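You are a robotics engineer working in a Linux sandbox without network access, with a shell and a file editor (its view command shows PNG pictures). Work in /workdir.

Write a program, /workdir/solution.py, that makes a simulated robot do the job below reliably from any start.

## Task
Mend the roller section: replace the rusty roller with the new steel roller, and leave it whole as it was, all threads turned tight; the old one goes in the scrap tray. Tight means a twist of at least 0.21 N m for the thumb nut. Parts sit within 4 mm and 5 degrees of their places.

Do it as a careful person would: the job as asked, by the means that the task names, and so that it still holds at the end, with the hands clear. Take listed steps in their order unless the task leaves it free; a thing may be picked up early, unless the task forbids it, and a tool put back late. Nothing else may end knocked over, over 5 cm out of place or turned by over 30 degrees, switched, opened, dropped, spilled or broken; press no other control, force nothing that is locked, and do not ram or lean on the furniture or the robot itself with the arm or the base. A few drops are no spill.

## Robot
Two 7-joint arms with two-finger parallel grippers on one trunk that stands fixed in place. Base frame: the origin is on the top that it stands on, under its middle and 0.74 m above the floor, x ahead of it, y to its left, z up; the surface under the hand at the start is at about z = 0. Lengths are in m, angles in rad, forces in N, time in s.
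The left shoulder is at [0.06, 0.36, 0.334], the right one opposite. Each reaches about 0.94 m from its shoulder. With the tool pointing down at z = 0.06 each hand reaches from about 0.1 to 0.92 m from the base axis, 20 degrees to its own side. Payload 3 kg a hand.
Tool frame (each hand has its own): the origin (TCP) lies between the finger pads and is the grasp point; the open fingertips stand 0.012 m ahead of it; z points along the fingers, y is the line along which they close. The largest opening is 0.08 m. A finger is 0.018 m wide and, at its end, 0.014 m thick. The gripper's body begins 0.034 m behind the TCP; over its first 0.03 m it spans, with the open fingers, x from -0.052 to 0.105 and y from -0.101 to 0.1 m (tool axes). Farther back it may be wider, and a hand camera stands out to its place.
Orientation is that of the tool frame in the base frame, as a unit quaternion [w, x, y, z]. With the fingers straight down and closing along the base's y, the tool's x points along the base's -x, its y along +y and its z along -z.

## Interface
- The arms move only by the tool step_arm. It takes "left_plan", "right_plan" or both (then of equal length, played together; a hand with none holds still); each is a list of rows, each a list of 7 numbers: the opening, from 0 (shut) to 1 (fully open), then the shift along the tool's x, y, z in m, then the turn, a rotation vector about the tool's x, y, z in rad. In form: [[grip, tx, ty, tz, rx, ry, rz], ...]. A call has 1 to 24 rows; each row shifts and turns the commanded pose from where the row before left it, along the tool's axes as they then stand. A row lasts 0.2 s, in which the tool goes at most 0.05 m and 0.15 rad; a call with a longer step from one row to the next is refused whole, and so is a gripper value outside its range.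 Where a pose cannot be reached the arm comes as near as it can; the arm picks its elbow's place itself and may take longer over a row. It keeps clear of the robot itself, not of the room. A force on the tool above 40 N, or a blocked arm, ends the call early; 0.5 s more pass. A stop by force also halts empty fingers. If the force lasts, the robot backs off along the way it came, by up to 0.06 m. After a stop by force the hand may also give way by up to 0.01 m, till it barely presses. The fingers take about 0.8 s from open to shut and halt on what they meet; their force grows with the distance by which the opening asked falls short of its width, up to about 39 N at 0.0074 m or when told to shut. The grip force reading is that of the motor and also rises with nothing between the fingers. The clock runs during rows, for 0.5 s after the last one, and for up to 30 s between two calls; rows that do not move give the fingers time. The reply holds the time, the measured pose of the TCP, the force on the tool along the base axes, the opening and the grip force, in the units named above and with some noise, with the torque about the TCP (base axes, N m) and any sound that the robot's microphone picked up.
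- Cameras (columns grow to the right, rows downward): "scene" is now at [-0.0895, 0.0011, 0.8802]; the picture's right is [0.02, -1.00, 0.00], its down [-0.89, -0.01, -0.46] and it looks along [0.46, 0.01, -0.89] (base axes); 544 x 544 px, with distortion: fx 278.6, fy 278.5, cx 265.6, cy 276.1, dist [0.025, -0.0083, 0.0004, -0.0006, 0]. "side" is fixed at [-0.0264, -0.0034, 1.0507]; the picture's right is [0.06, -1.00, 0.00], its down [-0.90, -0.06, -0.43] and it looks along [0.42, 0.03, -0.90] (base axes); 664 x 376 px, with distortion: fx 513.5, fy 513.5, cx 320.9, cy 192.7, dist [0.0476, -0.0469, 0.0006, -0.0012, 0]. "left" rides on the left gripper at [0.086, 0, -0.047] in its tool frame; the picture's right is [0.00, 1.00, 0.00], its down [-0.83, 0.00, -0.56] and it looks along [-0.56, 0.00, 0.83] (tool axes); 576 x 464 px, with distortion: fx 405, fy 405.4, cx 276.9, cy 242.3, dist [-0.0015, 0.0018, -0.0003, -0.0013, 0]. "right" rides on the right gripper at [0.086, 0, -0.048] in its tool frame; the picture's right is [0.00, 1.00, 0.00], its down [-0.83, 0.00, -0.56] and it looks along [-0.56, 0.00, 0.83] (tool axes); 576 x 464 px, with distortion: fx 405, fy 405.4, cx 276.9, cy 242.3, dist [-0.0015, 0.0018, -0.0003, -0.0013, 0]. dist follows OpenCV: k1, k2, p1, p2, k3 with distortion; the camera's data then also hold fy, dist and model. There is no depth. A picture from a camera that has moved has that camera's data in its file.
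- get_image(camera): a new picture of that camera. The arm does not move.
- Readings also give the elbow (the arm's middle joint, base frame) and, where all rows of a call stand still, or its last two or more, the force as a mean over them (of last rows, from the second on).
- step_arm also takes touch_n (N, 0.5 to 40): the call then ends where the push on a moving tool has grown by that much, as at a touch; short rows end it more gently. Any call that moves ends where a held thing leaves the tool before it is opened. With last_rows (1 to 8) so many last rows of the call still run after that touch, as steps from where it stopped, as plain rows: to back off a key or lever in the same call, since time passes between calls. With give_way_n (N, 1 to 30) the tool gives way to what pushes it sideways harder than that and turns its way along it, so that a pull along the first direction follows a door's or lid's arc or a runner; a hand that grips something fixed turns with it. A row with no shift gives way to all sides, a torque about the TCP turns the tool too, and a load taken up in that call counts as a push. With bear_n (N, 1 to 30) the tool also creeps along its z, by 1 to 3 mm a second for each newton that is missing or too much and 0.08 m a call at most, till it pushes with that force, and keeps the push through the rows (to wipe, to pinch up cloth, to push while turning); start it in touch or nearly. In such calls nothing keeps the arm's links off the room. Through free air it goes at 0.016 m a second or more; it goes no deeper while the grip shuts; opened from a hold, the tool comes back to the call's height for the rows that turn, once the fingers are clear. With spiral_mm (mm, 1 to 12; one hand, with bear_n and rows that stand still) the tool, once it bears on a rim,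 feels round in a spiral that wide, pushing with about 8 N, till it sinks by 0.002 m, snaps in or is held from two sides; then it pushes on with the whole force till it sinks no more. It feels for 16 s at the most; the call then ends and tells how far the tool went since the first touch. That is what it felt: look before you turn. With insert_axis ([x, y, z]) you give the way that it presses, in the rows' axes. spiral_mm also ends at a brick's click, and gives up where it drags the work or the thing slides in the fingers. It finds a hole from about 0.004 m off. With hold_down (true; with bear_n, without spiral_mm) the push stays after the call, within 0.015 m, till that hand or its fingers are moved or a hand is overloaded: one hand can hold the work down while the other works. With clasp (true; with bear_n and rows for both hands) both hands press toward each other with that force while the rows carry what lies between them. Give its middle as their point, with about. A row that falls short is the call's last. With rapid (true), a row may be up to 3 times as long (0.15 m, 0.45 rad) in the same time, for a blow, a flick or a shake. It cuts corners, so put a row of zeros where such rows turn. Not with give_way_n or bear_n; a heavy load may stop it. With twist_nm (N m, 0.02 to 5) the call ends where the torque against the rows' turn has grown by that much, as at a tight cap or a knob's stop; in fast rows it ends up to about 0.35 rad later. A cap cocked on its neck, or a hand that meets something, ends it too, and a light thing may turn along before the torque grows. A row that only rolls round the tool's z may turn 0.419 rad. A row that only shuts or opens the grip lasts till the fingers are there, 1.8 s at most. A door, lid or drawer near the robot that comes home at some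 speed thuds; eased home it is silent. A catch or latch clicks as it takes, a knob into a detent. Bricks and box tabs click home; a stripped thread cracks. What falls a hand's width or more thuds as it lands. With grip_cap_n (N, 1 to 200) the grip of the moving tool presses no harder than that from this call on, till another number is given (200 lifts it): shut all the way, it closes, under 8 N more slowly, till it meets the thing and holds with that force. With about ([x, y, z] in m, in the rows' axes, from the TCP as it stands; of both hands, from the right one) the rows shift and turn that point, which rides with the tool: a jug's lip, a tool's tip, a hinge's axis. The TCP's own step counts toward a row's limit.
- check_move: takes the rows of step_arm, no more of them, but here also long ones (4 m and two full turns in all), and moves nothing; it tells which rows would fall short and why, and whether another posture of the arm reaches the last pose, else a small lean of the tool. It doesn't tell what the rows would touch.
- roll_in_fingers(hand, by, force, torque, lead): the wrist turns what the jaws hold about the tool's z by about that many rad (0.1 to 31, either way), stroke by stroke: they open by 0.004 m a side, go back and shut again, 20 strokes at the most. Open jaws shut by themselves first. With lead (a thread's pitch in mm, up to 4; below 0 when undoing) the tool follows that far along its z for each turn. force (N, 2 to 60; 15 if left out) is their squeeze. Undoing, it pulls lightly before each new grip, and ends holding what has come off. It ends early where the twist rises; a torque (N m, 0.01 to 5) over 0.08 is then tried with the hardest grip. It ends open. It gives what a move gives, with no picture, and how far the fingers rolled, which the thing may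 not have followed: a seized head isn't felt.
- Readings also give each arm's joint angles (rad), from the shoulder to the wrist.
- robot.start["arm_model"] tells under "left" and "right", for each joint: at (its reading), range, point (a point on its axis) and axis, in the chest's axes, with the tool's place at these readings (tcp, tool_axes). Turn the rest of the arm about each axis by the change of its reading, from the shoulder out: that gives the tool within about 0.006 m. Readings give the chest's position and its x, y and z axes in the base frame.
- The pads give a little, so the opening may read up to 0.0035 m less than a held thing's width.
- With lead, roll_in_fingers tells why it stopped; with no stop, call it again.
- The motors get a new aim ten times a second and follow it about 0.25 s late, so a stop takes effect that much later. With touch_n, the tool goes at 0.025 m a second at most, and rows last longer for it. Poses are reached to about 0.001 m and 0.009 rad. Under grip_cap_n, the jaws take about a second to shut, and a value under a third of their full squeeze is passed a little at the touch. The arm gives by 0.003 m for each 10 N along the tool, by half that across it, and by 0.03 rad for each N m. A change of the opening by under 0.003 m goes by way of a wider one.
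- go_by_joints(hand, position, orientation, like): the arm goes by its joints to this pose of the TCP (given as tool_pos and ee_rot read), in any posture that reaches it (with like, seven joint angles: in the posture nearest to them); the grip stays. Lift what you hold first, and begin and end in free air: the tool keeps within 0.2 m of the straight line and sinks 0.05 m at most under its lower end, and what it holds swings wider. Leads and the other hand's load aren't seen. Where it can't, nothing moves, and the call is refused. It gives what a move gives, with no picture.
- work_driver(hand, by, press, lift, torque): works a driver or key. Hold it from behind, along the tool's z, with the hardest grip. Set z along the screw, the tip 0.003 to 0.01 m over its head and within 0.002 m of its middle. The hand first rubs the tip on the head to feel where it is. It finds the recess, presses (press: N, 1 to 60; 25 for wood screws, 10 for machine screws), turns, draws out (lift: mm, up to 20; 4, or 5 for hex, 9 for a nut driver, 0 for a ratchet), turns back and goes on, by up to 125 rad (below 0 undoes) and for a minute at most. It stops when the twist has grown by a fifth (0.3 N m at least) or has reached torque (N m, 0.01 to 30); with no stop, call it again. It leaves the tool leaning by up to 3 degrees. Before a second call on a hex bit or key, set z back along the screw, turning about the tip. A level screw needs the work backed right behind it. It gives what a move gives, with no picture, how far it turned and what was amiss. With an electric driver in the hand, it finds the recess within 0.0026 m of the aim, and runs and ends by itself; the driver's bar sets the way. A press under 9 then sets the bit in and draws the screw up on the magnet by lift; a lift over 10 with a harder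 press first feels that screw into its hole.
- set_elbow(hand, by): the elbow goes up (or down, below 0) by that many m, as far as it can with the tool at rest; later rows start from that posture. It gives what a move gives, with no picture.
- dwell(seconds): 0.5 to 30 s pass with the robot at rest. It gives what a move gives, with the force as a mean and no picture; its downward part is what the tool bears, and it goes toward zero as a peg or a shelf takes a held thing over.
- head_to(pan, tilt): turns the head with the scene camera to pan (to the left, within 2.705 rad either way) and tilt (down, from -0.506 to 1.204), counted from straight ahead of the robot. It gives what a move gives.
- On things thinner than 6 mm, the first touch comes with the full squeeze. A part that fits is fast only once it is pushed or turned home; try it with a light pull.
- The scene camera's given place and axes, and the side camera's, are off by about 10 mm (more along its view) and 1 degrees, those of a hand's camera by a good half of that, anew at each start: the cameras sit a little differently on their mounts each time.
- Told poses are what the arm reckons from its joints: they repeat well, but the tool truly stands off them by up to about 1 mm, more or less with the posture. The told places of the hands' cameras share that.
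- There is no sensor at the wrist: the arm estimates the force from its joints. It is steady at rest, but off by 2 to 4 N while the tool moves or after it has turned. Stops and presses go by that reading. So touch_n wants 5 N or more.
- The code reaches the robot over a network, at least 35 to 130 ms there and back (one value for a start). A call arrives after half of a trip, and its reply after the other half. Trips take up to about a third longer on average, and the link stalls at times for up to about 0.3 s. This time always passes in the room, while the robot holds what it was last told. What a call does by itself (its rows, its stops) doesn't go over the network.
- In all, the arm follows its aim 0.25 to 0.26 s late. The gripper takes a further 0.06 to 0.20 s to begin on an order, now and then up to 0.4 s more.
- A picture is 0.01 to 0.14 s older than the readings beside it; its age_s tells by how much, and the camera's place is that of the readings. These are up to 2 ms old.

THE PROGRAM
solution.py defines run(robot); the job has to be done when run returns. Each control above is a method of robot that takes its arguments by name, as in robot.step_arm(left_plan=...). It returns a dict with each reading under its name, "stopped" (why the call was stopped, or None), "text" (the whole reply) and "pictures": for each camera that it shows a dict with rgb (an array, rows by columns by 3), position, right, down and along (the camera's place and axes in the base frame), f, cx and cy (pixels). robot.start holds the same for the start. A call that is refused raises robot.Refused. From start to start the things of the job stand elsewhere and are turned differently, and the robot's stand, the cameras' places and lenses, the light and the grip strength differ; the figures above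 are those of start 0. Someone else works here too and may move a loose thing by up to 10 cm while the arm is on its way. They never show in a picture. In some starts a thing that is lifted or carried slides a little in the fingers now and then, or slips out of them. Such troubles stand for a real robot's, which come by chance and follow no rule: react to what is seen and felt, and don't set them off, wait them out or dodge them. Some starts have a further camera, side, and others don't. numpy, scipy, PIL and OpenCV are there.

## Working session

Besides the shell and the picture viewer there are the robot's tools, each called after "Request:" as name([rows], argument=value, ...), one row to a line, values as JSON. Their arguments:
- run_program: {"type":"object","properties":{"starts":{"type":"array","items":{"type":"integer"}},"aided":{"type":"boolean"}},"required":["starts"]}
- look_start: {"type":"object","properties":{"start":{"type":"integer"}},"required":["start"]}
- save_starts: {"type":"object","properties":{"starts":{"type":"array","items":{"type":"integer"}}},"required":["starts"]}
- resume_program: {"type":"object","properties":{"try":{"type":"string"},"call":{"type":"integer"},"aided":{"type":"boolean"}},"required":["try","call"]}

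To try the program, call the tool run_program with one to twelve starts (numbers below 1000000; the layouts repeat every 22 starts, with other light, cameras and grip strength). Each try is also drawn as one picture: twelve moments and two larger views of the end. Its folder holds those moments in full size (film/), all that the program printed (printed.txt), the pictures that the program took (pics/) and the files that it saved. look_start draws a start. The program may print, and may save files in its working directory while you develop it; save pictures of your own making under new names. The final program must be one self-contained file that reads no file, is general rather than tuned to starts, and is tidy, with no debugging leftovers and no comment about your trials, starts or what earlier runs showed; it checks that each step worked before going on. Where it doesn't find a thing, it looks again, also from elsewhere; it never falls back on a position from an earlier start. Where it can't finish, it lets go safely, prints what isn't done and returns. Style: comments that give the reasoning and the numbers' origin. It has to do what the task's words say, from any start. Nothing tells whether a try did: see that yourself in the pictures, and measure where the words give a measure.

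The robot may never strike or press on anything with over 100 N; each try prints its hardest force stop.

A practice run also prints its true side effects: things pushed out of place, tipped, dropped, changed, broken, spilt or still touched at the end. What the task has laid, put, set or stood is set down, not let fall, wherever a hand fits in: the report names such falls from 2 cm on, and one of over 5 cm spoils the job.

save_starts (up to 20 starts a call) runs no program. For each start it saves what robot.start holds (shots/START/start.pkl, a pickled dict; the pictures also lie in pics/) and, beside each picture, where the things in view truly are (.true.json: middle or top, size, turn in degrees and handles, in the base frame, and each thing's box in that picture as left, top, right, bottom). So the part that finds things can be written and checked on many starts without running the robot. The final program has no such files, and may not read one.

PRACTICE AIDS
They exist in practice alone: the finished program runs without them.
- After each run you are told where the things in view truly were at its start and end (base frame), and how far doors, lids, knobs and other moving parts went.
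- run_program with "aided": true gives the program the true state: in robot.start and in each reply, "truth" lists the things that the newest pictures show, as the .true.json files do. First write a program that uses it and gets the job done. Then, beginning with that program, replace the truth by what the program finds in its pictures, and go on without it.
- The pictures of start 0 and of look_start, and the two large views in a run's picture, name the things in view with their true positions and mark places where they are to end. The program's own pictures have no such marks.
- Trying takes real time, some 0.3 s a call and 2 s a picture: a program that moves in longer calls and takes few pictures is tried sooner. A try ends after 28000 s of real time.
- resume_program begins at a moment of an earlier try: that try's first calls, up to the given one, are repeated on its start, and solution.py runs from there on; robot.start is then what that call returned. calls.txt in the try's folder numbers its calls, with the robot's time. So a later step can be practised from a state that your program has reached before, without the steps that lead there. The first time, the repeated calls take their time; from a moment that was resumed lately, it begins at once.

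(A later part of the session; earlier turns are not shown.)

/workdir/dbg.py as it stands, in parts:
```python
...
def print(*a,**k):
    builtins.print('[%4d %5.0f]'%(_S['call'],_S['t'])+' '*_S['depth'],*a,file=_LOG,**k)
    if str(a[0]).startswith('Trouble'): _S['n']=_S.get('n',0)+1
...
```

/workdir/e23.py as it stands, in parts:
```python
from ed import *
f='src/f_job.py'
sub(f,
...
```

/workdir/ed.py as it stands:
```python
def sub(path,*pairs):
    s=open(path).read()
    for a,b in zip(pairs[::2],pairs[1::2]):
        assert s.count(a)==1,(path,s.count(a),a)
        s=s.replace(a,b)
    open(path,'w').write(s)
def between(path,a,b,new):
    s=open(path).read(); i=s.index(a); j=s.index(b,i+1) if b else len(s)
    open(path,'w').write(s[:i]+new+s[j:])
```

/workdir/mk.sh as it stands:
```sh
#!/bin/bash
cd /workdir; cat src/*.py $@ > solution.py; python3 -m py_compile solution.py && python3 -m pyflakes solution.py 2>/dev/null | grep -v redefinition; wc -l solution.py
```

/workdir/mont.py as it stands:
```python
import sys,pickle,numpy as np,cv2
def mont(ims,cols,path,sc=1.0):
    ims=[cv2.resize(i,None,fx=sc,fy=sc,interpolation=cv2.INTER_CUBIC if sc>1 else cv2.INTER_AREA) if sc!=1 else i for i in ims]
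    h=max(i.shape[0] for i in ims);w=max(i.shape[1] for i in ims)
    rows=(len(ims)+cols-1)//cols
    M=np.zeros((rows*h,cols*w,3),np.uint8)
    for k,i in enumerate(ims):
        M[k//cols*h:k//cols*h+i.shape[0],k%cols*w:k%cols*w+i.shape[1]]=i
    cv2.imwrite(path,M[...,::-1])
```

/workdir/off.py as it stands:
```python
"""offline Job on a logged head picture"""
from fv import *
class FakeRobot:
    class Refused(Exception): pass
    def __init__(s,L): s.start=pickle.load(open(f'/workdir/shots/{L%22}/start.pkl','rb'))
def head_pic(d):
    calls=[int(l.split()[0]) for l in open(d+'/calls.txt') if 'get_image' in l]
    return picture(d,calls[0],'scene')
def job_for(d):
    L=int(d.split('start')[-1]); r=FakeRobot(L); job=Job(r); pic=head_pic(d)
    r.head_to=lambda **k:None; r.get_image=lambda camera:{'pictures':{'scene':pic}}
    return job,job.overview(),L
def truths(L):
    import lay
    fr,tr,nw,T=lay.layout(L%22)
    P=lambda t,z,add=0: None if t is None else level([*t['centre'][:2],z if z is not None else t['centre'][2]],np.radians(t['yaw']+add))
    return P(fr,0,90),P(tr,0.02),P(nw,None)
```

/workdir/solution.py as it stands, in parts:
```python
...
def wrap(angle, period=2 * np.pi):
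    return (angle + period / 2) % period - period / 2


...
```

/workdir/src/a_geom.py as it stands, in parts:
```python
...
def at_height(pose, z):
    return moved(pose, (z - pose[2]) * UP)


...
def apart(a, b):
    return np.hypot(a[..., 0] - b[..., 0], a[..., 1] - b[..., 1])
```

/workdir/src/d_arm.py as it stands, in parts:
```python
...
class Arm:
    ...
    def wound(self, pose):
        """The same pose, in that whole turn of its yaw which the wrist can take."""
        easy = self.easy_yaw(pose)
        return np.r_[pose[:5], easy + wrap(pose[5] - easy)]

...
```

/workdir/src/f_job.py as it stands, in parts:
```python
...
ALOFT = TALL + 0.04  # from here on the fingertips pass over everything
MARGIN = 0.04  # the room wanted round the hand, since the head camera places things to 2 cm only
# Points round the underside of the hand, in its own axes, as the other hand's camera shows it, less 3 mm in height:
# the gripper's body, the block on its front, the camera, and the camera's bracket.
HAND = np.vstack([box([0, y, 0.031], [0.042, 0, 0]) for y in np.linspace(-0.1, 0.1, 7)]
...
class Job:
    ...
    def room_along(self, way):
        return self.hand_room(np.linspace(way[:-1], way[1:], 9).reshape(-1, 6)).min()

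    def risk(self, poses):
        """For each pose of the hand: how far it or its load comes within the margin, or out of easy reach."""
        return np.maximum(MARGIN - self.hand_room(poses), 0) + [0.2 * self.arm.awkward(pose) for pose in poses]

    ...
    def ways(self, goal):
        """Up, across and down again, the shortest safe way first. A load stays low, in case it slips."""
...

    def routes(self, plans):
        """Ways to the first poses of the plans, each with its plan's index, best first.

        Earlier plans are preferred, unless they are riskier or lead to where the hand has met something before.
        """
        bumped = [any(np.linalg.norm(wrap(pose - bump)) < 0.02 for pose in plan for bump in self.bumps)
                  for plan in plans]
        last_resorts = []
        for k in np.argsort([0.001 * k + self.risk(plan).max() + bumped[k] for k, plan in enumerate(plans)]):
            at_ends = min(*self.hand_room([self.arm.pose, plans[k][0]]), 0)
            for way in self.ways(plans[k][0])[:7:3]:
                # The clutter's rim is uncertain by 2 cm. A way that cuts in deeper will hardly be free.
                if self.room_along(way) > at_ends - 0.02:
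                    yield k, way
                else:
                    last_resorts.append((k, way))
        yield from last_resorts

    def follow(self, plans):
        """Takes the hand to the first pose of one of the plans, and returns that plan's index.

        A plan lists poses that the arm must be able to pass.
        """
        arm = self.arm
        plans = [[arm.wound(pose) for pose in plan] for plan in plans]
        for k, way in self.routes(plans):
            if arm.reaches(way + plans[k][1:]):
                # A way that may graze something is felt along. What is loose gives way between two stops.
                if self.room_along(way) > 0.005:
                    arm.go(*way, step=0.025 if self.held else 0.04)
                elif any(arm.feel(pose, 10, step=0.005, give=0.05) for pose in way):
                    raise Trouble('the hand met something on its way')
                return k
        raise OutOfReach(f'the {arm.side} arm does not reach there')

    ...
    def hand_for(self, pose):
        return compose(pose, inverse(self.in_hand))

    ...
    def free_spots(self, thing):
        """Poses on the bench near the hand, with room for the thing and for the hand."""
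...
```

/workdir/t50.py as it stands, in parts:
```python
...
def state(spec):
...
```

```bash
cd /workdir && export OMP_NUM_THREADS=1 && ./mk.sh && cat > t52.py <<'EOF'
from t50 import *
import time
job,view,L,f=state('050_start359:329')
k=[t for t in job.keepers if apart(t.pose,np.array([0.43,-0.384]))<0.05][0]
arm=job.arm=job.arms[0]; arm.pose=np.array([.381,-.275,.065,0,0,-4.2876]); job.held=k; job.in_hand=np.array([-0.12,0,-0.008,0,0,3.142])
hands=[job.hand_for(s) for s in job.free_spots(k)]
plans=[[arm.wound(at_height(h,k.carry)),arm.wound(h)] for h in hands]
t=time.time()
for i,way in job.routes(plans): print(i,way[2].round(2),way[-1].round(2),'room %.3f'%job.room_along(way))
print(time.time()-t, job.depths.max())
EOF
python t52.py; head -20 fv.py | grep import
```

```text
1798 solution.py
6 [ 0.25 -0.03  0.12  0.    0.   -1.34] [0.4  0.5  0.12 0.   0.   1.6 ] room -0.015
3 [ 0.25 -0.04  0.12  0.    0.   -1.34] [0.41 0.47 0.12 0.   0.   1.6 ] room -0.018
3 [ 0.4  -0.02  0.12  0.    0.   -1.34] [0.41 0.47 0.12 0.   0.   1.6 ] room -0.019
9 [ 0.21 -0.07  0.12  0.    0.   -2.13] [0.44 0.13 0.12 0.   0.   0.03] room -0.019
0 [ 0.2  -0.37  0.12  0.    0.   -2.91] [ 0.42 -0.47  0.12  0.    0.   -1.54] room -0.001
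5 [ 0.26 -0.35  0.12  0.    0.   -3.11] [ 0.39 -0.42  0.12  0.    0.   -1.93] room -0.016
5 [ 0.18 -0.35  0.12  0.    0.   -3.11] [ 0.39 -0.42  0.12  0.    0.   -1.93] room -0.005
2 [ 0.24 -0.24  0.12  0.    0.   -2.91] [ 0.39 -0.49  0.12  0.    0.   -1.54] room -0.014
2 [ 0.3  -0.47  0.12  0.    0.   -2.91] [ 0.39 -0.49  0.12  0.    0.   -1.54] room -0.014
11 [ 0.28 -0.3   0.12  0.    0.   -3.7 ] [ 0.3  -0.33  0.12  0.    0.   -3.11] room 0.015
11 [ 0.34 -0.24  0.12  0.    0.   -3.7 ] [ 0.3  -0.33  0.12  0.    0.   -3.11] room 0.015
11 [ 0.34 -0.3   0.12  0.    0.   -3.7 ] [ 0.3  -0.33  0.12  0.    0.   -3.11] room 0.009
7 [ 0.26 -0.36  0.12  0.    0.   -3.11] [ 0.37 -0.44  0.12  0.    0.   -1.93] room -0.018
7 [ 0.32 -0.36  0.12  0.    0.   -3.11] [ 0.37 -0.44  0.12  0.    0.   -1.93] room -0.016
8 [ 0.22 -0.35  0.12  0.    0.   -2.72] [ 0.46 -0.43  0.12  0.    0.   -1.15] room 0.002
8 [ 0.28 -0.5   0.12  0.    0.   -2.72] [ 0.46 -0.43  0.12  0.    0.   -1.15] room -0.014
10 [ 0.21 -0.35  0.12  0.    0.   -2.72] [ 0.43 -0.43  0.12  0.    0.   -1.15] room 0.008
10 [ 0.27 -0.5   0.12  0.    0.   -2.72] [ 0.43 -0.43  0.12  0.    0.   -1.15] room -0.003
10 [ 0.32 -0.44  0.12  0.    0.   -2.72] [ 0.43 -0.43  0.12  0.    0.   -1.15] room -0.019
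4 [ 0.37 -0.01  0.12  0.    0.   -1.15] [0.37 0.49 0.12 0.   0.   2.  ] room -0.029
4 [ 0.37  0.05  0.12  0.    0.   -1.15] [0.37 0.49 0.12 0.   0.   2.  ] room -0.040
4 [ 0.42  0.06  0.12  0.    0.   -1.15] [0.37 0.49 0.12 0.   0.   2.  ] room -0.041
6 [ 0.35  0.07  0.12  0.    0.   -1.34] [0.4  0.5  0.12 0.   0.   1.6 ] room -0.042
6 [ 0.39  0.11  0.12  0.    0.   -1.34] [0.4  0.5  0.12 0.   0.   1.6 ] room -0.046
1 [ 0.37 -0.03  0.12  0.    0.   -1.15] [0.35 0.46 0.12 0.   0.   2.  ] room -0.030
1 [ 0.37 -0.11  0.12  0.    0.   -1.15] [0.35 0.46 0.12 0.   0.   2.  ] room -0.029
1 [ 0.41  0.05  0.12  0.    0.   -1.15] [0.35 0.46 0.12 0.   0.   2.  ] room -0.043
3 [ 0.4   0.1   0.12  0.    0.   -1.34] [0.41 0.47 0.12 0.   0.   1.6 ] room -0.042
9 [ 0.35 -0.07  0.12  0.    0.   -2.13] [0.44 0.13 0.12 0.   0.   0.03] room -0.040
9 [ 0.37 -0.03  0.12  0.    0.   -2.13] [0.44 0.13 0.12 0.   0.   0.03] room -0.033
0 [ 0.32 -0.29  0.12  0.    0.   -2.91] [ 0.42 -0.47  0.12  0.    0.   -1.54] room -0.024
0 [ 0.32 -0.46  0.12  0.    0.   -2.91] [ 0.42 -0.47  0.12  0.    0.   -1.54] room -0.023
5 [ 0.32 -0.35  0.12  0.    0.   -3.11] [ 0.39 -0.42  0.12  0.    0.   -1.93] room -0.029
2 [ 0.3  -0.3   0.12  0.    0.   -2.91] [ 0.39 -0.49  0.12  0.    0.   -1.54] room -0.025
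7 [ 0.33 -0.31  0.12  0.    0.   -3.11] [ 0.37 -0.44  0.12  0.    0.   -1.93] room -0.026
8 [ 0.34 -0.44  0.12  0.    0.   -2.72] [ 0.46 -0.43  0.12  0.    0.   -1.15] room -0.023
7.81191873550415 0.25311818998280616
import pickle,json,glob,sys,time
import numpy as np,cv2
from mont import mont
```

```bash
cd /workdir && export OMP_NUM_THREADS=1 && cat > e24.py <<'EOF'
from ed import *
f='src/f_job.py'
between(f,"    def routes(self, plans):","    def follow(",
'''    def routes(self, plans):
        """Ways to the first poses of the plans, each with its plan's index, best first.

        Earlier plans are preferred, unless they are riskier or lead to where the hand has met something before.
        """
        def graze(way):
            # A way that may graze something counts like a plan that lacks half of the margin, or more.
            room = self.room_along(way)
            return 0 if room > GRAZING else MARGIN / 2 - room

        bumped = [any(np.linalg.norm(wrap(pose - bump)) < 0.02 for pose in plan for bump in self.bumps)
                  for plan in plans]
        queue = [(0.001 * k + self.risk(plan).max() + bumped[k], k, None) for k, plan in enumerate(plans)]
        while queue:
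            (cost, k, way), *queue = sorted(queue, key=first_of)
            if way:
                yield k, way
            else:
                # Its ways are worked out only when a plan's turn has come.
                queue = [(cost + graze(way), k, way) for way in self.ways(plans[k][0])[:7:3]] + queue

''')
sub(f,"""                # A way that may graze something is felt along. What is loose gives way between two stops.
                if self.room_along(way) > 0.005:""","""                # A way that may graze something is felt along. What is loose gives way between two stops.
                if self.room_along(way) > GRAZING:""",
"""MARGIN = 0.04  # the room wanted round the hand, since the head camera places things to 2 cm only
""","""MARGIN = 0.04  # the room wanted round the hand, since the head camera places things to 2 cm only
GRAZING = 0.005  # one cell of the bench's map: with less room than that, the hand may touch
""")
EOF
python e24.py && ./mk.sh && awk 'length>120' solution.py; python t52.py | head -12
```

```text
1802 solution.py
11 [ 0.28 -0.3   0.12  0.    0.   -3.7 ] [ 0.3  -0.33  0.12  0.    0.   -3.11] room 0.015
11 [ 0.34 -0.24  0.12  0.    0.   -3.7 ] [ 0.3  -0.33  0.12  0.    0.   -3.11] room 0.015
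11 [ 0.34 -0.3   0.12  0.    0.   -3.7 ] [ 0.3  -0.33  0.12  0.    0.   -3.11] room 0.009
6 [ 0.25 -0.03  0.12  0.    0.   -1.34] [0.4  0.5  0.12 0.   0.   1.6 ] room -0.015
0 [ 0.2  -0.37  0.12  0.    0.   -2.91] [ 0.42 -0.47  0.12  0.    0.   -1.54] room -0.001
10 [ 0.21 -0.35  0.12  0.    0.   -2.72] [ 0.43 -0.43  0.12  0.    0.   -1.15] room 0.008
5 [ 0.18 -0.35  0.12  0.    0.   -3.11] [ 0.39 -0.42  0.12  0.    0.   -1.93] room -0.005
3 [ 0.25 -0.04  0.12  0.    0.   -1.34] [0.41 0.47 0.12 0.   0.   1.6 ] room -0.018
3 [ 0.4  -0.02  0.12  0.    0.   -1.34] [0.41 0.47 0.12 0.   0.   1.6 ] room -0.019
4 [ 0.37 -0.01  0.12  0.    0.   -1.15] [0.37 0.49 0.12 0.   0.   2.  ] room -0.029
9 [ 0.21 -0.07  0.12  0.    0.   -2.13] [0.44 0.13 0.12 0.   0.   0.03] room -0.019
1 [ 0.37 -0.11  0.12  0.    0.   -1.15] [0.35 0.46 0.12 0.   0.   2.  ] room -0.029
```

```bash
cd /workdir && cp -r src src_v11 && ./mk.sh && cp solution.py sol_v11.py && grep -c "open(" solution.py; ls runs | grep -E "start(38[0-9]|39[0-9]|37[4-9])$"
```

```text
1802 solution.py
0
```

Request:
run_program(starts=[381,383,386,387,388,389,390,391,392,393,394,395])

```text
start 381: the program ran to its end; ended at 1405 s after 614 calls; force stops 0; side effects: none; picture: runs/051_start381/film.png
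truly, at the start (base frame, m): roller section frame middle [0.266, -0.049, 0.039], turned -78.0 degrees; steel roller middle [0.156, -0.071, 0.045], turned -78.0 degrees; steel roller middle [0.331, 0.275, 0.028], turned -77.0 degrees; steel roller middle [0.303, -0.041, 0.045], turned -78.0 degrees; steel roller middle [0.377, -0.026, 0.045], turned -78.0 degrees; yellow keeper bar middle [0.243, 0.063, 0.057], turned -78.0 degrees; yellow keeper bar middle [0.289, -0.16, 0.057], turned -78.0 degrees; thumb nut middle [0.243, 0.063, 0.072], turned -78.0 degrees; thumb nut middle [0.289, -0.16, 0.072], turned -78.0 degrees; rusty roller middle [0.23, -0.056, 0.045], turned -78.0 degrees; scrap tray top [0.265, -0.365, 0.004], turned -90.0 degrees; leaflet middle [0.63, -0.09, 0.133], turned -98.0 degrees; safety goggles middle [0.68, -0.57, 0.037], turned -65.0 degrees; scrap tray middle [0.265, -0.365, 0.02], turned -90.0 degrees; tool box lid middle [0.689, 0.42, 0.167], turned to -0.0 degrees (shut 0.0, open 105.0); roller cradle middle [0.331, 0.275, 0.01], turned -77.0 degrees
truly, at the end (base frame, m): roller section frame middle [0.266, -0.049, 0.039], turned -78.0 degrees; steel roller middle [0.156, -0.071, 0.045], turned -78.0 degrees; steel roller middle [0.23, -0.056, 0.045], turned 102.0 degrees; steel roller middle [0.303, -0.041, 0.045], turned -78.0 degrees; steel roller middle [0.376, -0.026, 0.045], turned -78.0 degrees; yellow keeper bar middle [0.244, 0.063, 0.057], turned -79.0 degrees; yellow keeper bar middle [0.289, -0.161, 0.057], turned -79.0 degrees; thumb nut middle [0.243, 0.063, 0.072], turned 115.0 degrees; thumb nut middle [0.289, -0.16, 0.072], turned 178.0 degrees; rusty roller middle [0.267, -0.366, 0.024], turned -90.0 degrees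; scrap tray top [0.265, -0.365, 0.004], turned -90.0 degrees
truly, parts that move: tool box lid turns from 0 (shut) to 105 (open) degrees: -0 at the start, -0 to -0 on the way, -0 at the end
Trouble: the right arm stopped in row 12 (right hand): the held thing left the tool; the commanded pose is now the measured one.
Trouble: the part slipped out of the fingers.

start 383: the program ran to its end; ended at 1338 s after 594 calls; force stops 0; side effects: none; picture: runs/051_start383/film.png
truly, at the start (base frame, m): roller section frame middle [0.279, 0.081, 0.039], turned -86.0 degrees; steel roller middle [0.166, 0.073, 0.045], turned -86.0 degrees; steel roller middle [0.346, 0.383, 0.028], turned -76.0 degrees; steel roller middle [0.316, 0.084, 0.045], turned -86.0 degrees; steel roller middle [0.391, 0.089, 0.045], turned -86.0 degrees; yellow keeper bar middle [0.271, 0.195, 0.057], turned -86.0 degrees; yellow keeper bar middle [0.286, -0.033, 0.057], turned -86.0 degrees; thumb nut middle [0.271, 0.195, 0.072], turned -86.0 degrees; thumb nut middle [0.286, -0.033, 0.072], turned -86.0 degrees; rusty roller middle [0.241, 0.078, 0.045], turned -86.0 degrees; scrap tray top [0.265, -0.265, 0.004], turned -90.0 degrees; leaflet middle [0.601, -0.029, 0.133], turned -98.0 degrees; tool box lid middle [0.689, 0.52, 0.167], turned to -0.0 degrees (shut 0.0, open 105.0); tool box middle [0.69, 0.52, 0.062], turned -92.0 degrees; safety goggles middle [0.68, -0.47, 0.037], turned -65.0 degrees; roller cradle middle [0.346, 0.383, 0.01], turned -76.0 degrees
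truly, at the end (base frame, m): roller section frame middle [0.278, 0.081, 0.039], turned -86.0 degrees; steel roller middle [0.166, 0.073, 0.045], turned -86.0 degrees; steel roller middle [0.24, 0.077, 0.045], turned -86.0 degrees; steel roller middle [0.316, 0.083, 0.045], turned -86.0 degrees; steel roller middle [0.391, 0.088, 0.045], turned -86.0 degrees; yellow keeper bar middle [0.271, 0.195, 0.057], turned -86.0 degrees; yellow keeper bar middle [0.286, -0.033, 0.057], turned -86.0 degrees; thumb nut middle [0.271, 0.195, 0.072], turned 126.0 degrees; thumb nut middle [0.286, -0.033, 0.072], turned -11.0 degrees; rusty roller middle [0.265, -0.265, 0.024], turned 90.0 degrees; scrap tray top [0.265, -0.265, 0.004], turned -90.0 degrees
truly, parts that move: tool box lid turns from 0 (shut) to 105 (open) degrees: -0 at the start, -0 to -0 on the way, -0 at the end

start 386: the program ran to its end; ended at 1348 s after 587 calls; force stops 0; side effects: none; picture: runs/051_start386/film.png
truly, at the start (base frame, m): roller section frame middle [0.311, 0.15, 0.039], turned -80.0 degrees; steel roller middle [0.2, 0.131, 0.045], turned -80.0 degrees; steel roller middle [0.422, 0.457, 0.02], turned 115.0 degrees; steel roller middle [0.348, 0.156, 0.045], turned -80.0 degrees; steel roller middle [0.422, 0.168, 0.045], turned -80.0 degrees; yellow keeper bar middle [0.292, 0.262, 0.057], turned -80.0 degrees; yellow keeper bar middle [0.33, 0.037, 0.057], turned -80.0 degrees; thumb nut middle [0.292, 0.262, 0.072], turned -80.0 degrees; thumb nut middle [0.33, 0.037, 0.072], turned -80.0 degrees; rusty roller middle [0.274, 0.143, 0.045], turned -80.0 degrees; scrap tray top [0.265, -0.165, 0.004], turned -90.0 degrees; leaflet middle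 [0.681, 0.056, 0.133], turned -89.0 degrees; tool box lid middle [0.689, 0.62, 0.167], turned to -0.0 degrees (shut 0.0, open 105.0); roller cradle middle [0.25, 0.46, 0.01], turned -90.0 degrees; tool box middle [0.69, 0.62, 0.062], turned -92.0 degrees
truly, at the end (base frame, m): roller section frame middle [0.311, 0.149, 0.039], turned -80.0 degrees; steel roller middle [0.2, 0.131, 0.045], turned -81.0 degrees; steel roller middle [0.274, 0.143, 0.045], turned -81.0 degrees; steel roller middle [0.348, 0.155, 0.045], turned -80.0 degrees; steel roller middle [0.422, 0.168, 0.045], turned -80.0 degrees; yellow keeper bar middle [0.292, 0.262, 0.057], turned -80.0 degrees; yellow keeper bar middle [0.33, 0.036, 0.057], turned -80.0 degrees; thumb nut middle [0.292, 0.262, 0.072], turned 146.0 degrees; thumb nut middle [0.329, 0.037, 0.072], turned -4.0 degrees; rusty roller middle [0.266, -0.166, 0.024], turned 90.0 degrees; scrap tray top [0.265, -0.165, 0.004], turned -90.0 degrees
truly, parts that move: tool box lid turns from 0 (shut) to 105 (open) degrees: -0 at the start, -0 to -0 on the way, -0 at the end
Trouble: the left arm fell short.

start 387: the program ran to its end; ended at 1296 s after 551 calls; force stops 0; side effects: none; picture: runs/051_start387/film.png
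truly, at the start (base frame, m): roller section frame middle [0.362, 0.07, 0.039], turned -88.0 degrees; steel roller middle [0.25, 0.065, 0.045], turned -88.0 degrees; steel roller middle [0.22, 0.329, 0.028], turned -125.0 degrees; steel roller middle [0.399, 0.072, 0.045], turned -88.0 degrees; steel roller middle [0.474, 0.075, 0.045], turned -88.0 degrees; yellow keeper bar middle [0.357, 0.184, 0.057], turned -88.0 degrees; yellow keeper bar middle [0.367, -0.044, 0.057], turned -88.0 degrees; thumb nut middle [0.357, 0.184, 0.072], turned -88.0 degrees; thumb nut middle [0.367, -0.044, 0.072], turned -88.0 degrees; rusty roller middle [0.324, 0.069, 0.045], turned -88.0 degrees; scrap tray top [0.265, -0.265, 0.004], turned -90.0 degrees; leaflet middle [0.696, 0.02, 0.133], turned -88.0 degrees; tool box lid middle [0.689, 0.52, 0.167], turned to -0.0 degrees (shut 0.0, open 105.0); safety goggles middle [0.68, -0.47, 0.037], turned -65.0 degrees; tool box middle [0.69, 0.52, 0.062], turned -92.0 degrees
truly, at the end (base frame, m): roller section frame middle [0.362, 0.07, 0.039], turned -88.0 degrees; steel roller middle [0.249, 0.065, 0.045], turned -88.0 degrees; steel roller middle [0.324, 0.069, 0.045], turned 92.0 degrees; steel roller middle [0.399, 0.071, 0.045], turned -88.0 degrees; steel roller middle [0.474, 0.075, 0.045], turned -88.0 degrees; yellow keeper bar middle [0.357, 0.184, 0.057], turned -88.0 degrees; yellow keeper bar middle [0.366, -0.044, 0.057], turned -88.0 degrees; thumb nut middle [0.357, 0.184, 0.072], turned 130.0 degrees; thumb nut middle [0.366, -0.044, 0.072], turned 56.0 degrees; rusty roller middle [0.265, -0.265, 0.024], turned -90.0 degrees; scrap tray top [0.265, -0.265, 0.004], turned -90.0 degrees
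truly, parts that move: tool box lid turns from 0 (shut) to 105 (open) degrees: -0 at the start, -0 to -0 on the way, -0 at the end

start 388: the program ran to its end; ended at 1323 s after 589 calls; force stops 0; side effects: none; picture: runs/051_start388/film.png
truly, at the start (base frame, m): roller section frame middle [0.376, -0.003, 0.039], turned -90.0 degrees; steel roller middle [0.263, -0.003, 0.045], turned -90.0 degrees; steel roller middle [0.205, 0.283, 0.028], turned -102.0 degrees; steel roller middle [0.413, -0.003, 0.045], turned -90.0 degrees; steel roller middle [0.488, -0.003, 0.045], turned -90.0 degrees; yellow keeper bar middle [0.376, 0.111, 0.057], turned -90.0 degrees; yellow keeper bar middle [0.376, -0.117, 0.057], turned -90.0 degrees; thumb nut middle [0.376, 0.111, 0.072], turned -90.0 degrees; thumb nut middle [0.376, -0.117, 0.072], turned -90.0 degrees; rusty roller middle [0.338, -0.003, 0.045], turned -90.0 degrees; scrap tray top [0.265, -0.365, 0.004], turned -90.0 degrees; tool box lid middle [0.689, 0.42, 0.167], turned to -0.0 degrees (shut 0.0, open 105.0); leaflet middle [0.689, -0.054, 0.133], turned -87.0 degrees; scrap tray middle [0.265, -0.365, 0.02], turned -90.0 degrees; tool box middle [0.69, 0.42, 0.062], turned -92.0 degrees; safety goggles middle [0.68, -0.57, 0.037], turned -65.0 degrees
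truly, at the end (base frame, m): roller section frame middle [0.375, -0.003, 0.039], turned -90.0 degrees; steel roller middle [0.263, -0.003, 0.045], turned -90.0 degrees; steel roller middle [0.338, -0.004, 0.045], turned 90.0 degrees; steel roller middle [0.413, -0.003, 0.045], turned -90.0 degrees; steel roller middle [0.488, -0.003, 0.045], turned -90.0 degrees; yellow keeper bar middle [0.375, 0.111, 0.057], turned -90.0 degrees; yellow keeper bar middle [0.375, -0.116, 0.057], turned -90.0 degrees; thumb nut middle [0.375, 0.111, 0.072], turned 92.0 degrees; thumb nut middle [0.376, -0.117, 0.072], turned 167.0 degrees; rusty roller middle [0.267, -0.365, 0.024], turned -91.0 degrees; scrap tray top [0.265, -0.365, 0.004], turned -90.0 degrees
truly, parts that move: tool box lid turns from 0 (shut) to 105 (open) degrees: -0 at the start, -0 to -0 on the way, -0 at the end

start 389: the program ran to its end; ended at 1280 s after 579 calls; force stops 0; side effects: none; picture: runs/051_start389/film.png
truly, at the start (base frame, m): roller section frame middle [0.336, -0.126, 0.039], turned -89.0 degrees; steel roller middle [0.223, -0.128, 0.045], turned -89.0 degrees; steel roller middle [0.174, 0.175, 0.02], turned 87.0 degrees; steel roller middle [0.373, -0.125, 0.045], turned -89.0 degrees; steel roller middle [0.448, -0.124, 0.045], turned -89.0 degrees; yellow keeper bar middle [0.333, -0.012, 0.057], turned -89.0 degrees; yellow keeper bar middle [0.338, -0.24, 0.057], turned -89.0 degrees; thumb nut middle [0.333, -0.012, 0.072], turned -89.0 degrees; thumb nut middle [0.338, -0.24, 0.072], turned -89.0 degrees; rusty roller middle [0.298, -0.127, 0.045], turned -89.0 degrees; scrap tray top [0.265, -0.465, 0.004], turned -90.0 degrees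; leaflet middle [0.647, -0.129, 0.133], turned -87.0 degrees; tool box lid middle [0.689, 0.32, 0.167], turned to -0.0 degrees (shut 0.0, open 105.0); scrap tray middle [0.265, -0.465, 0.02], turned -90.0 degrees; tool box middle [0.69, 0.32, 0.062], turned -92.0 degrees; safety goggles middle [0.68, -0.67, 0.037], turned -65.0 degrees
truly, at the end (base frame, m): roller section frame middle [0.336, -0.126, 0.039], turned -89.0 degrees; steel roller middle [0.223, -0.128, 0.045], turned -89.0 degrees; steel roller middle [0.298, -0.127, 0.045], turned -89.0 degrees; steel roller middle [0.373, -0.125, 0.045], turned -89.0 degrees; steel roller middle [0.448, -0.124, 0.045], turned -89.0 degrees; yellow keeper bar middle [0.332, -0.012, 0.057], turned -89.0 degrees; yellow keeper bar middle [0.338, -0.24, 0.057], turned -89.0 degrees; thumb nut middle [0.333, -0.012, 0.072], turned 73.0 degrees; thumb nut middle [0.338, -0.24, 0.072], turned 170.0 degrees; rusty roller middle [0.266, -0.452, 0.024], turned -91.0 degrees; scrap tray top [0.265, -0.465, 0.004], turned -90.0 degrees
truly, parts that move: tool box lid turns from 0 (shut) to 105 (open) degrees: -0 at the start, -0 to -0 on the way, -0 at the end
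Trouble: the left arm stopped in row 12 (left hand): the held thing left the tool; the commanded pose is now the measured one.

start 390: the program ran to its end; ended at 1375 s after 594 calls; force stops 0; side effects: none; picture: runs/051_start390/film.png
truly, at the start (base frame, m): roller section frame middle [0.251, 0.037, 0.039], turned -89.0 degrees; steel roller middle [0.139, 0.035, 0.045], turned -89.0 degrees; steel roller middle [0.416, 0.256, 0.02], turned -12.0 degrees; steel roller middle [0.289, 0.037, 0.045], turned -89.0 degrees; steel roller middle [0.364, 0.038, 0.045], turned -89.0 degrees; yellow keeper bar middle [0.249, 0.151, 0.057], turned -89.0 degrees; yellow keeper bar middle [0.253, -0.077, 0.057], turned -89.0 degrees; thumb nut middle [0.249, 0.151, 0.072], turned -89.0 degrees; thumb nut middle [0.253, -0.077, 0.072], turned -89.0 degrees; rusty roller middle [0.214, 0.036, 0.045], turned -89.0 degrees; scrap tray top [0.265, -0.265, 0.004], turned -90.0 degrees; leaflet middle [0.697, 0.015, 0.133], turned -90.0 degrees; tool box lid middle [0.689, 0.52, 0.167], turned to -0.0 degrees (shut 0.0, open 105.0); tool box middle [0.69, 0.52, 0.062], turned -92.0 degrees; safety goggles middle [0.68, -0.47, 0.037], turned -65.0 degrees; scrap tray middle [0.265, -0.265, 0.02], turned -90.0 degrees
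truly, at the end (base frame, m): roller section frame middle [0.251, 0.037, 0.039], turned -89.0 degrees; steel roller middle [0.138, 0.035, 0.045], turned -89.0 degrees; steel roller middle [0.214, 0.038, 0.045], turned -89.0 degrees; steel roller middle [0.288, 0.037, 0.045], turned -89.0 degrees; steel roller middle [0.363, 0.038, 0.045], turned -89.0 degrees; yellow keeper bar middle [0.249, 0.151, 0.057], turned -89.0 degrees; yellow keeper bar middle [0.253, -0.077, 0.057], turned -89.0 degrees; thumb nut middle [0.249, 0.151, 0.072], turned -8.0 degrees; thumb nut middle [0.253, -0.077, 0.072], turned 107.0 degrees; rusty roller middle [0.265, -0.265, 0.024], turned -90.0 degrees; scrap tray top [0.265, -0.265, 0.004], turned -90.0 degrees
truly, parts that move: tool box lid turns from 0 (shut) to 105 (open) degrees: -0 at the start, -0 to -0 on the way, -0 at the end
Trouble: the new roller is no longer where it was.

start 391: the program ran to its end; ended at 1288 s after 569 calls; force stops 0; side effects: none; picture: runs/051_start391/film.png
truly, at the start (base frame, m): roller section frame middle [0.282, -0.134, 0.039], turned -88.0 degrees; steel roller middle [0.17, -0.138, 0.045], turned -88.0 degrees; steel roller middle [0.158, 0.145, 0.028], turned -120.0 degrees; steel roller middle [0.32, -0.133, 0.045], turned -88.0 degrees; steel roller middle [0.395, -0.131, 0.045], turned -88.0 degrees; yellow keeper bar middle [0.279, -0.02, 0.057], turned -88.0 degrees; yellow keeper bar middle [0.286, -0.248, 0.057], turned -88.0 degrees; thumb nut middle [0.279, -0.02, 0.072], turned -88.0 degrees; thumb nut middle [0.286, -0.248, 0.072], turned -88.0 degrees; rusty roller middle [0.245, -0.136, 0.045], turned -88.0 degrees; scrap tray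 top [0.265, -0.465, 0.004], turned -90.0 degrees; scrap tray middle [0.265, -0.465, 0.02], turned -90.0 degrees; leaflet middle [0.665, -0.235, 0.133], turned -98.0 degrees; safety goggles middle [0.68, -0.67, 0.037], turned -65.0 degrees; tool box lid middle [0.689, 0.32, 0.167], turned to -0.0 degrees (shut 0.0, open 105.0)
truly, at the end (base frame, m): roller section frame middle [0.282, -0.134, 0.039], turned -88.0 degrees; steel roller middle [0.17, -0.138, 0.045], turned -88.0 degrees; steel roller middle [0.245, -0.137, 0.045], turned -88.0 degrees; steel roller middle [0.32, -0.133, 0.045], turned -88.0 degrees; steel roller middle [0.395, -0.131, 0.045], turned -88.0 degrees; yellow keeper bar middle [0.278, -0.02, 0.057], turned -88.0 degrees; yellow keeper bar middle [0.286, -0.248, 0.057], turned -88.0 degrees; thumb nut middle [0.279, -0.02, 0.072], turned 111.0 degrees; thumb nut middle [0.286, -0.248, 0.072], turned 72.0 degrees; rusty roller middle [0.266, -0.455, 0.024], turned -90.0 degrees; scrap tray top [0.265, -0.465, 0.004], turned -90.0 degrees
truly, parts that move: tool box lid turns from 0 (shut) to 105 (open) degrees: -0 at the start, -0 to -0 on the way, -0 at the end

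start 392: the program ran to its end; ended at 1452 s after 655 calls; force stops 0; side effects: none; picture: runs/051_start392/film.png
truly, at the start (base frame, m): roller section frame middle [0.317, -0.029, 0.039], turned -95.0 degrees; steel roller middle [0.205, -0.02, 0.045], turned -95.0 degrees; steel roller middle [0.265, 0.29, 0.028], turned -74.0 degrees; steel roller middle [0.354, -0.032, 0.045], turned -95.0 degrees; steel roller middle [0.429, -0.038, 0.045], turned -95.0 degrees; yellow keeper bar middle [0.326, 0.085, 0.057], turned -95.0 degrees; yellow keeper bar middle [0.308, -0.142, 0.057], turned -95.0 degrees; thumb nut middle [0.326, 0.085, 0.072], turned -95.0 degrees; thumb nut middle [0.308, -0.142, 0.072], turned -95.0 degrees; rusty roller middle [0.279, -0.026, 0.045], turned -95.0 degrees; scrap tray top [0.265, -0.365, 0.004], turned -90.0 degrees; tool box lid middle [0.689, 0.42, 0.167], turned to -0.0 degrees (shut 0.0, open 105.0); leaflet middle [0.615, -0.144, 0.133], turned -88.0 degrees; safety goggles middle [0.68, -0.57, 0.037], turned -65.0 degrees; scrap tray middle [0.265, -0.365, 0.02], turned -90.0 degrees; tool box middle [0.69, 0.42, 0.062], turned -92.0 degrees
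truly, at the end (base frame, m): roller section frame middle [0.317, -0.029, 0.039], turned -95.0 degrees; steel roller middle [0.205, -0.02, 0.045], turned -95.0 degrees; steel roller middle [0.28, -0.024, 0.045], turned 85.0 degrees; steel roller middle [0.354, -0.032, 0.045], turned -95.0 degrees; steel roller middle [0.429, -0.038, 0.045], turned -95.0 degrees; yellow keeper bar middle [0.326, 0.085, 0.057], turned -95.0 degrees; yellow keeper bar middle [0.308, -0.142, 0.057], turned -95.0 degrees; thumb nut middle [0.326, 0.085, 0.072], turned -56.0 degrees; thumb nut middle [0.308, -0.142, 0.072], turned -166.0 degrees; rusty roller middle [0.266, -0.366, 0.024], turned -90.0 degrees; scrap tray top [0.265, -0.365, 0.004], turned -90.0 degrees
truly, parts that move: tool box lid turns from 0 (shut) to 105 (open) degrees: -0 at the start, -0 to -0 on the way, -0 at the end
Trouble: the right arm stopped in row 15 (right hand): the held thing left the tool; the commanded pose is now the measured one.
Trouble: the right arm stopped in row 16 (right hand): the held thing left the tool; the commanded pose is now the measured one.
Trouble: the part slipped out of the fingers.

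start 393: the program ran to its end; ended at 1270 s after 534 calls; force stops 0; side effects: none; picture: runs/051_start393/film.png
truly, at the start (base frame, m): roller section frame middle [0.23, 0.064, 0.039], turned -85.0 degrees; steel roller middle [0.118, 0.054, 0.045], turned -85.0 degrees; steel roller middle [0.455, 0.361, 0.02], turned 43.0 degrees; steel roller middle [0.267, 0.067, 0.045], turned -85.0 degrees; steel roller middle [0.342, 0.074, 0.045], turned -85.0 degrees; yellow keeper bar middle [0.219, 0.177, 0.057], turned -85.0 degrees; yellow keeper bar middle [0.24, -0.05, 0.057], turned -85.0 degrees; thumb nut middle [0.219, 0.177, 0.072], turned -85.0 degrees; thumb nut middle [0.24, -0.05, 0.072], turned -85.0 degrees; rusty roller middle [0.192, 0.06, 0.045], turned -85.0 degrees; scrap tray top [0.265, -0.265, 0.004], turned -90.0 degrees; tool box lid middle [0.689, 0.52, 0.167], turned to -0.0 degrees (shut 0.0, open 105.0); leaflet middle [0.658, -0.034, 0.133], turned -84.0 degrees; scrap tray middle [0.265, -0.265, 0.02], turned -90.0 degrees; tool box middle [0.69, 0.52, 0.062], turned -92.0 degrees; safety goggles middle [0.68, -0.47, 0.037], turned -65.0 degrees
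truly, at the end (base frame, m): roller section frame middle [0.23, 0.064, 0.039], turned -85.0 degrees; steel roller middle [0.118, 0.054, 0.045], turned -85.0 degrees; steel roller middle [0.192, 0.061, 0.045], turned 95.0 degrees; steel roller middle [0.267, 0.067, 0.045], turned -85.0 degrees; steel roller middle [0.342, 0.074, 0.045], turned -85.0 degrees; yellow keeper bar middle [0.219, 0.178, 0.057], turned -85.0 degrees; yellow keeper bar middle [0.24, -0.05, 0.057], turned -85.0 degrees; thumb nut middle [0.219, 0.177, 0.072], turned -115.0 degrees; thumb nut middle [0.24, -0.05, 0.072], turned -75.0 degrees; rusty roller middle [0.265, -0.266, 0.024], turned 90.0 degrees; scrap tray top [0.265, -0.265, 0.004], turned -90.0 degrees
truly, parts that move: tool box lid turns from 0 (shut) to 105 (open) degrees: -0 at the start, -0 to -0 on the way, -0 at the end

start 394: the program ran to its end; ended at 1342 s after 607 calls; force stops 0; side effects: none; picture: runs/051_start394/film.png
truly, at the start (base frame, m): roller section frame middle [0.344, 0.066, 0.039], turned -94.0 degrees; steel roller middle [0.231, 0.073, 0.045], turned -94.0 degrees; steel roller middle [0.398, 0.338, 0.02], turned -116.0 degrees; steel roller middle [0.381, 0.063, 0.045], turned -94.0 degrees; steel roller middle [0.456, 0.058, 0.045], turned -94.0 degrees; yellow keeper bar middle [0.351, 0.179, 0.057], turned -94.0 degrees; yellow keeper bar middle [0.336, -0.048, 0.057], turned -94.0 degrees; thumb nut middle [0.351, 0.179, 0.072], turned -94.0 degrees; thumb nut middle [0.336, -0.048, 0.072], turned -94.0 degrees; rusty roller middle [0.306, 0.068, 0.045], turned -94.0 degrees; scrap tray top [0.265, -0.265, 0.004], turned -90.0 degrees; tool box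 lid middle [0.689, 0.52, 0.167], turned to -0.0 degrees (shut 0.0, open 105.0); leaflet middle [0.616, -0.054, 0.133], turned -90.0 degrees; tool box middle [0.69, 0.52, 0.062], turned -92.0 degrees; safety goggles middle [0.68, -0.47, 0.037], turned -65.0 degrees; roller cradle middle [0.25, 0.36, 0.01], turned -90.0 degrees
truly, at the end (base frame, m): roller section frame middle [0.343, 0.066, 0.039], turned -94.0 degrees; steel roller middle [0.231, 0.073, 0.045], turned -94.0 degrees; steel roller middle [0.306, 0.068, 0.045], turned -94.0 degrees; steel roller middle [0.381, 0.063, 0.045], turned -94.0 degrees; steel roller middle [0.455, 0.058, 0.045], turned -94.0 degrees; yellow keeper bar middle [0.351, 0.179, 0.057], turned -94.0 degrees; yellow keeper bar middle [0.335, -0.048, 0.057], turned -94.0 degrees; thumb nut middle [0.351, 0.179, 0.072], turned 97.0 degrees; thumb nut middle [0.335, -0.048, 0.072], turned 165.0 degrees; rusty roller middle [0.266, -0.265, 0.024], turned -90.0 degrees; scrap tray top [0.265, -0.265, 0.004], turned -90.0 degrees
truly, parts that move: tool box lid turns from 0 (shut) to 105 (open) degrees: -0 at the start, -0 to -0 on the way, -0 at the end
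Trouble: the left arm stopped in row 8 (left hand): the held thing left the tool; the commanded pose is now the measured one.
Trouble: the thumb nut is no longer where it was.

start 395: the program ran to its end; ended at 1346 s after 540 calls; force stops 0; side effects: none; picture: runs/051_start395/film.png
truly, at the start (base frame, m): roller section frame middle [0.394, -0.027, 0.039], turned -91.0 degrees; steel roller middle [0.281, -0.024, 0.045], turned -91.0 degrees; steel roller middle [0.136, 0.16, 0.02], turned -90.0 degrees; steel roller middle [0.431, -0.027, 0.045], turned -91.0 degrees; steel roller middle [0.506, -0.029, 0.045], turned -91.0 degrees; yellow keeper bar middle [0.396, 0.087, 0.057], turned -91.0 degrees; yellow keeper bar middle [0.391, -0.14, 0.057], turned -91.0 degrees; thumb nut middle [0.396, 0.087, 0.072], turned -91.0 degrees; thumb nut middle [0.391, -0.14, 0.072], turned -91.0 degrees; rusty roller middle [0.356, -0.026, 0.045], turned -91.0 degrees; scrap tray top [0.265, -0.365, 0.004], turned -90.0 degrees; leaflet middle [0.684, -0.108, 0.133], turned -86.0 degrees; tool box lid middle [0.689, 0.42, 0.167], turned to -0.0 degrees (shut 0.0, open 105.0); scrap tray middle [0.265, -0.365, 0.02], turned -90.0 degrees; safety goggles middle [0.68, -0.57, 0.037], turned -65.0 degrees; tool box middle [0.69, 0.42, 0.062], turned -92.0 degrees
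truly, at the end (base frame, m): roller section frame middle [0.393, -0.026, 0.039], turned -91.0 degrees; steel roller middle [0.281, -0.024, 0.045], turned -91.0 degrees; steel roller middle [0.355, -0.024, 0.045], turned 89.0 degrees; steel roller middle [0.431, -0.027, 0.045], turned -91.0 degrees; steel roller middle [0.506, -0.029, 0.045], turned -91.0 degrees; yellow keeper bar middle [0.396, 0.088, 0.057], turned -92.0 degrees; yellow keeper bar middle [0.391, -0.14, 0.057], turned -91.0 degrees; thumb nut middle [0.396, 0.088, 0.072], turned -42.0 degrees; thumb nut middle [0.391, -0.14, 0.072], turned 149.0 degrees; rusty roller middle [0.266, -0.367, 0.024], turned -90.0 degrees; scrap tray top [0.265, -0.365, 0.004], turned -90.0 degrees
truly, parts that move: tool box lid turns from 0 (shut) to 105 (open) degrees: -0 at the start, -0 to -0 on the way, -0 at the end
```

```bash
cd /workdir && ls runs/051_start381 runs/051_start381/film | head -40; grep -i "roll_in" runs/051_start381/calls.txt | cut -c1-300 | head; python - <<'EOF'
from PIL import Image
im=Image.open('/workdir/runs/051_start392/film.png'); print(im.size)
EOF
```

```text
runs/051_start381:
calls.txt
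film
film.png
pics
printed.txt
solution.py

runs/051_start381/film:
00_0s.png
01_42s.png
02_95s.png
03_146s.png
04_208s.png
05_298s.png
06_462s.png
07_635s.png
08_789s.png
09_924s.png
10_1197s.png
11_1405s.png
502 992.8 s roll_in_fingers
506 1078.7 s roll_in_fingers
509 1096.3 s roll_in_fingers
597 1298.8 s roll_in_fingers
601 1373.6 s roll_in_fingers
604 1387.7 s roll_in_fingers
(1280, 1000)
```

View /workdir/runs/051_start392/film.png

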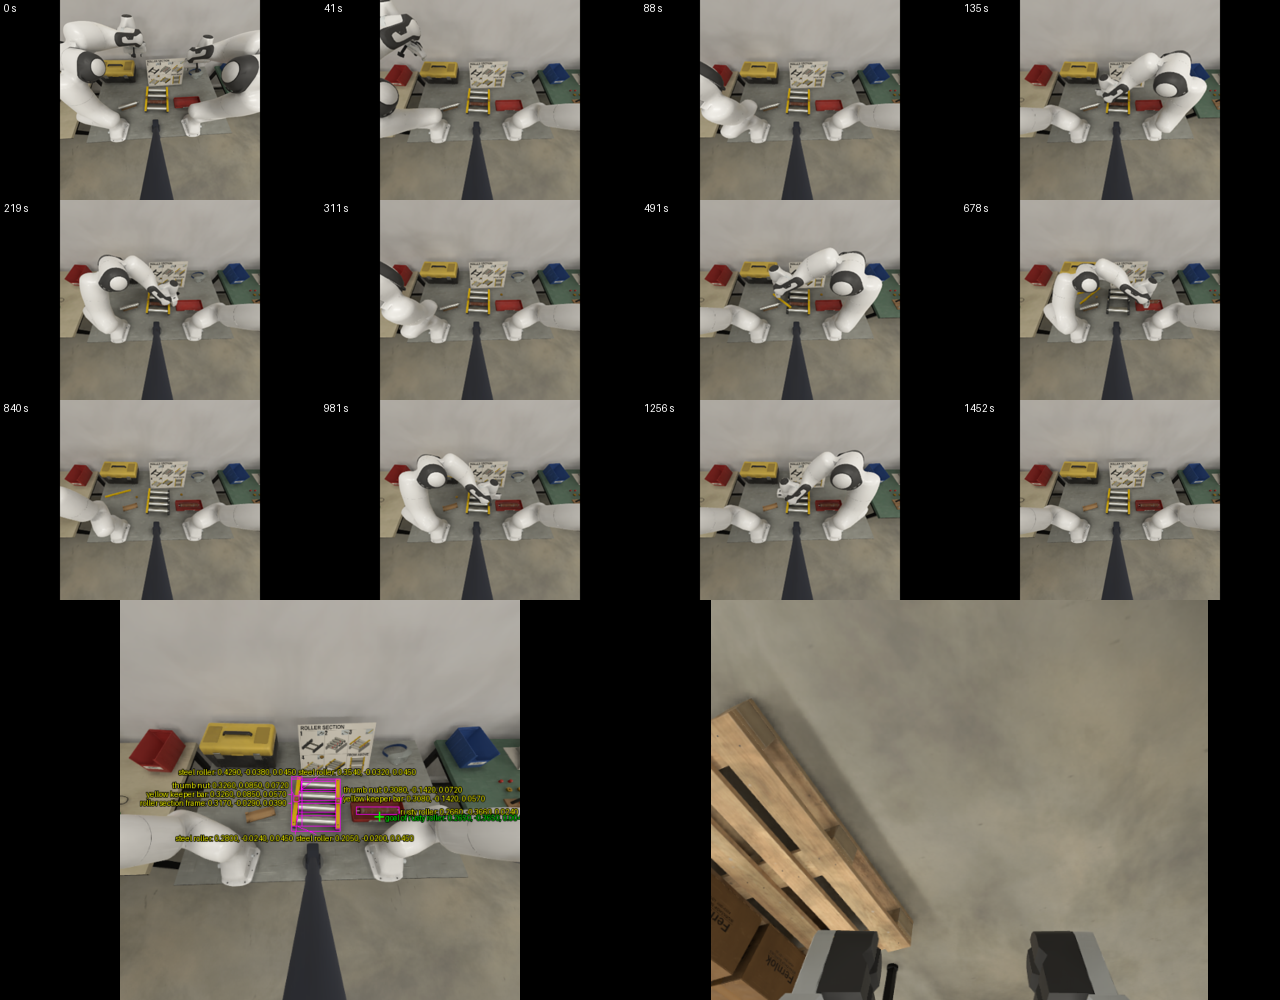

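```bash
cd /workdir && cat > ends.py <<'EOF'
import sys,glob,cv2,numpy as np
ims=[]
for d in sorted(glob.glob('runs/%s_start*'%sys.argv[1])):
    im=cv2.imread(sorted(glob.glob(d+'/film/*.png'))[-1]); h,w=im.shape[:2]
    c=cv2.resize(im[int(.27*h):int(.68*h),int(.17*w):int(.83*w)],(480,300),interpolation=cv2.INTER_CUBIC)
    cv2.putText(c,d.split('start')[-1],(5,20),0,0.7,(0,0,255),2); ims.append(c)
while len(ims)%3: ims.append(0*ims[0])
cv2.imwrite('v/a.png',np.vstack([np.hstack(ims[i:i+3]) for i in range(0,len(ims),3)]))
EOF
python ends.py 051; for d in runs/051_*; do echo -n "$(grep -c roll_in $d/calls.txt) "; done; cmp runs/051_start381/solution.py solution.py && echo same
```

```text
6 7 7 7 6 7 6 7 7 7 7 8 same
```

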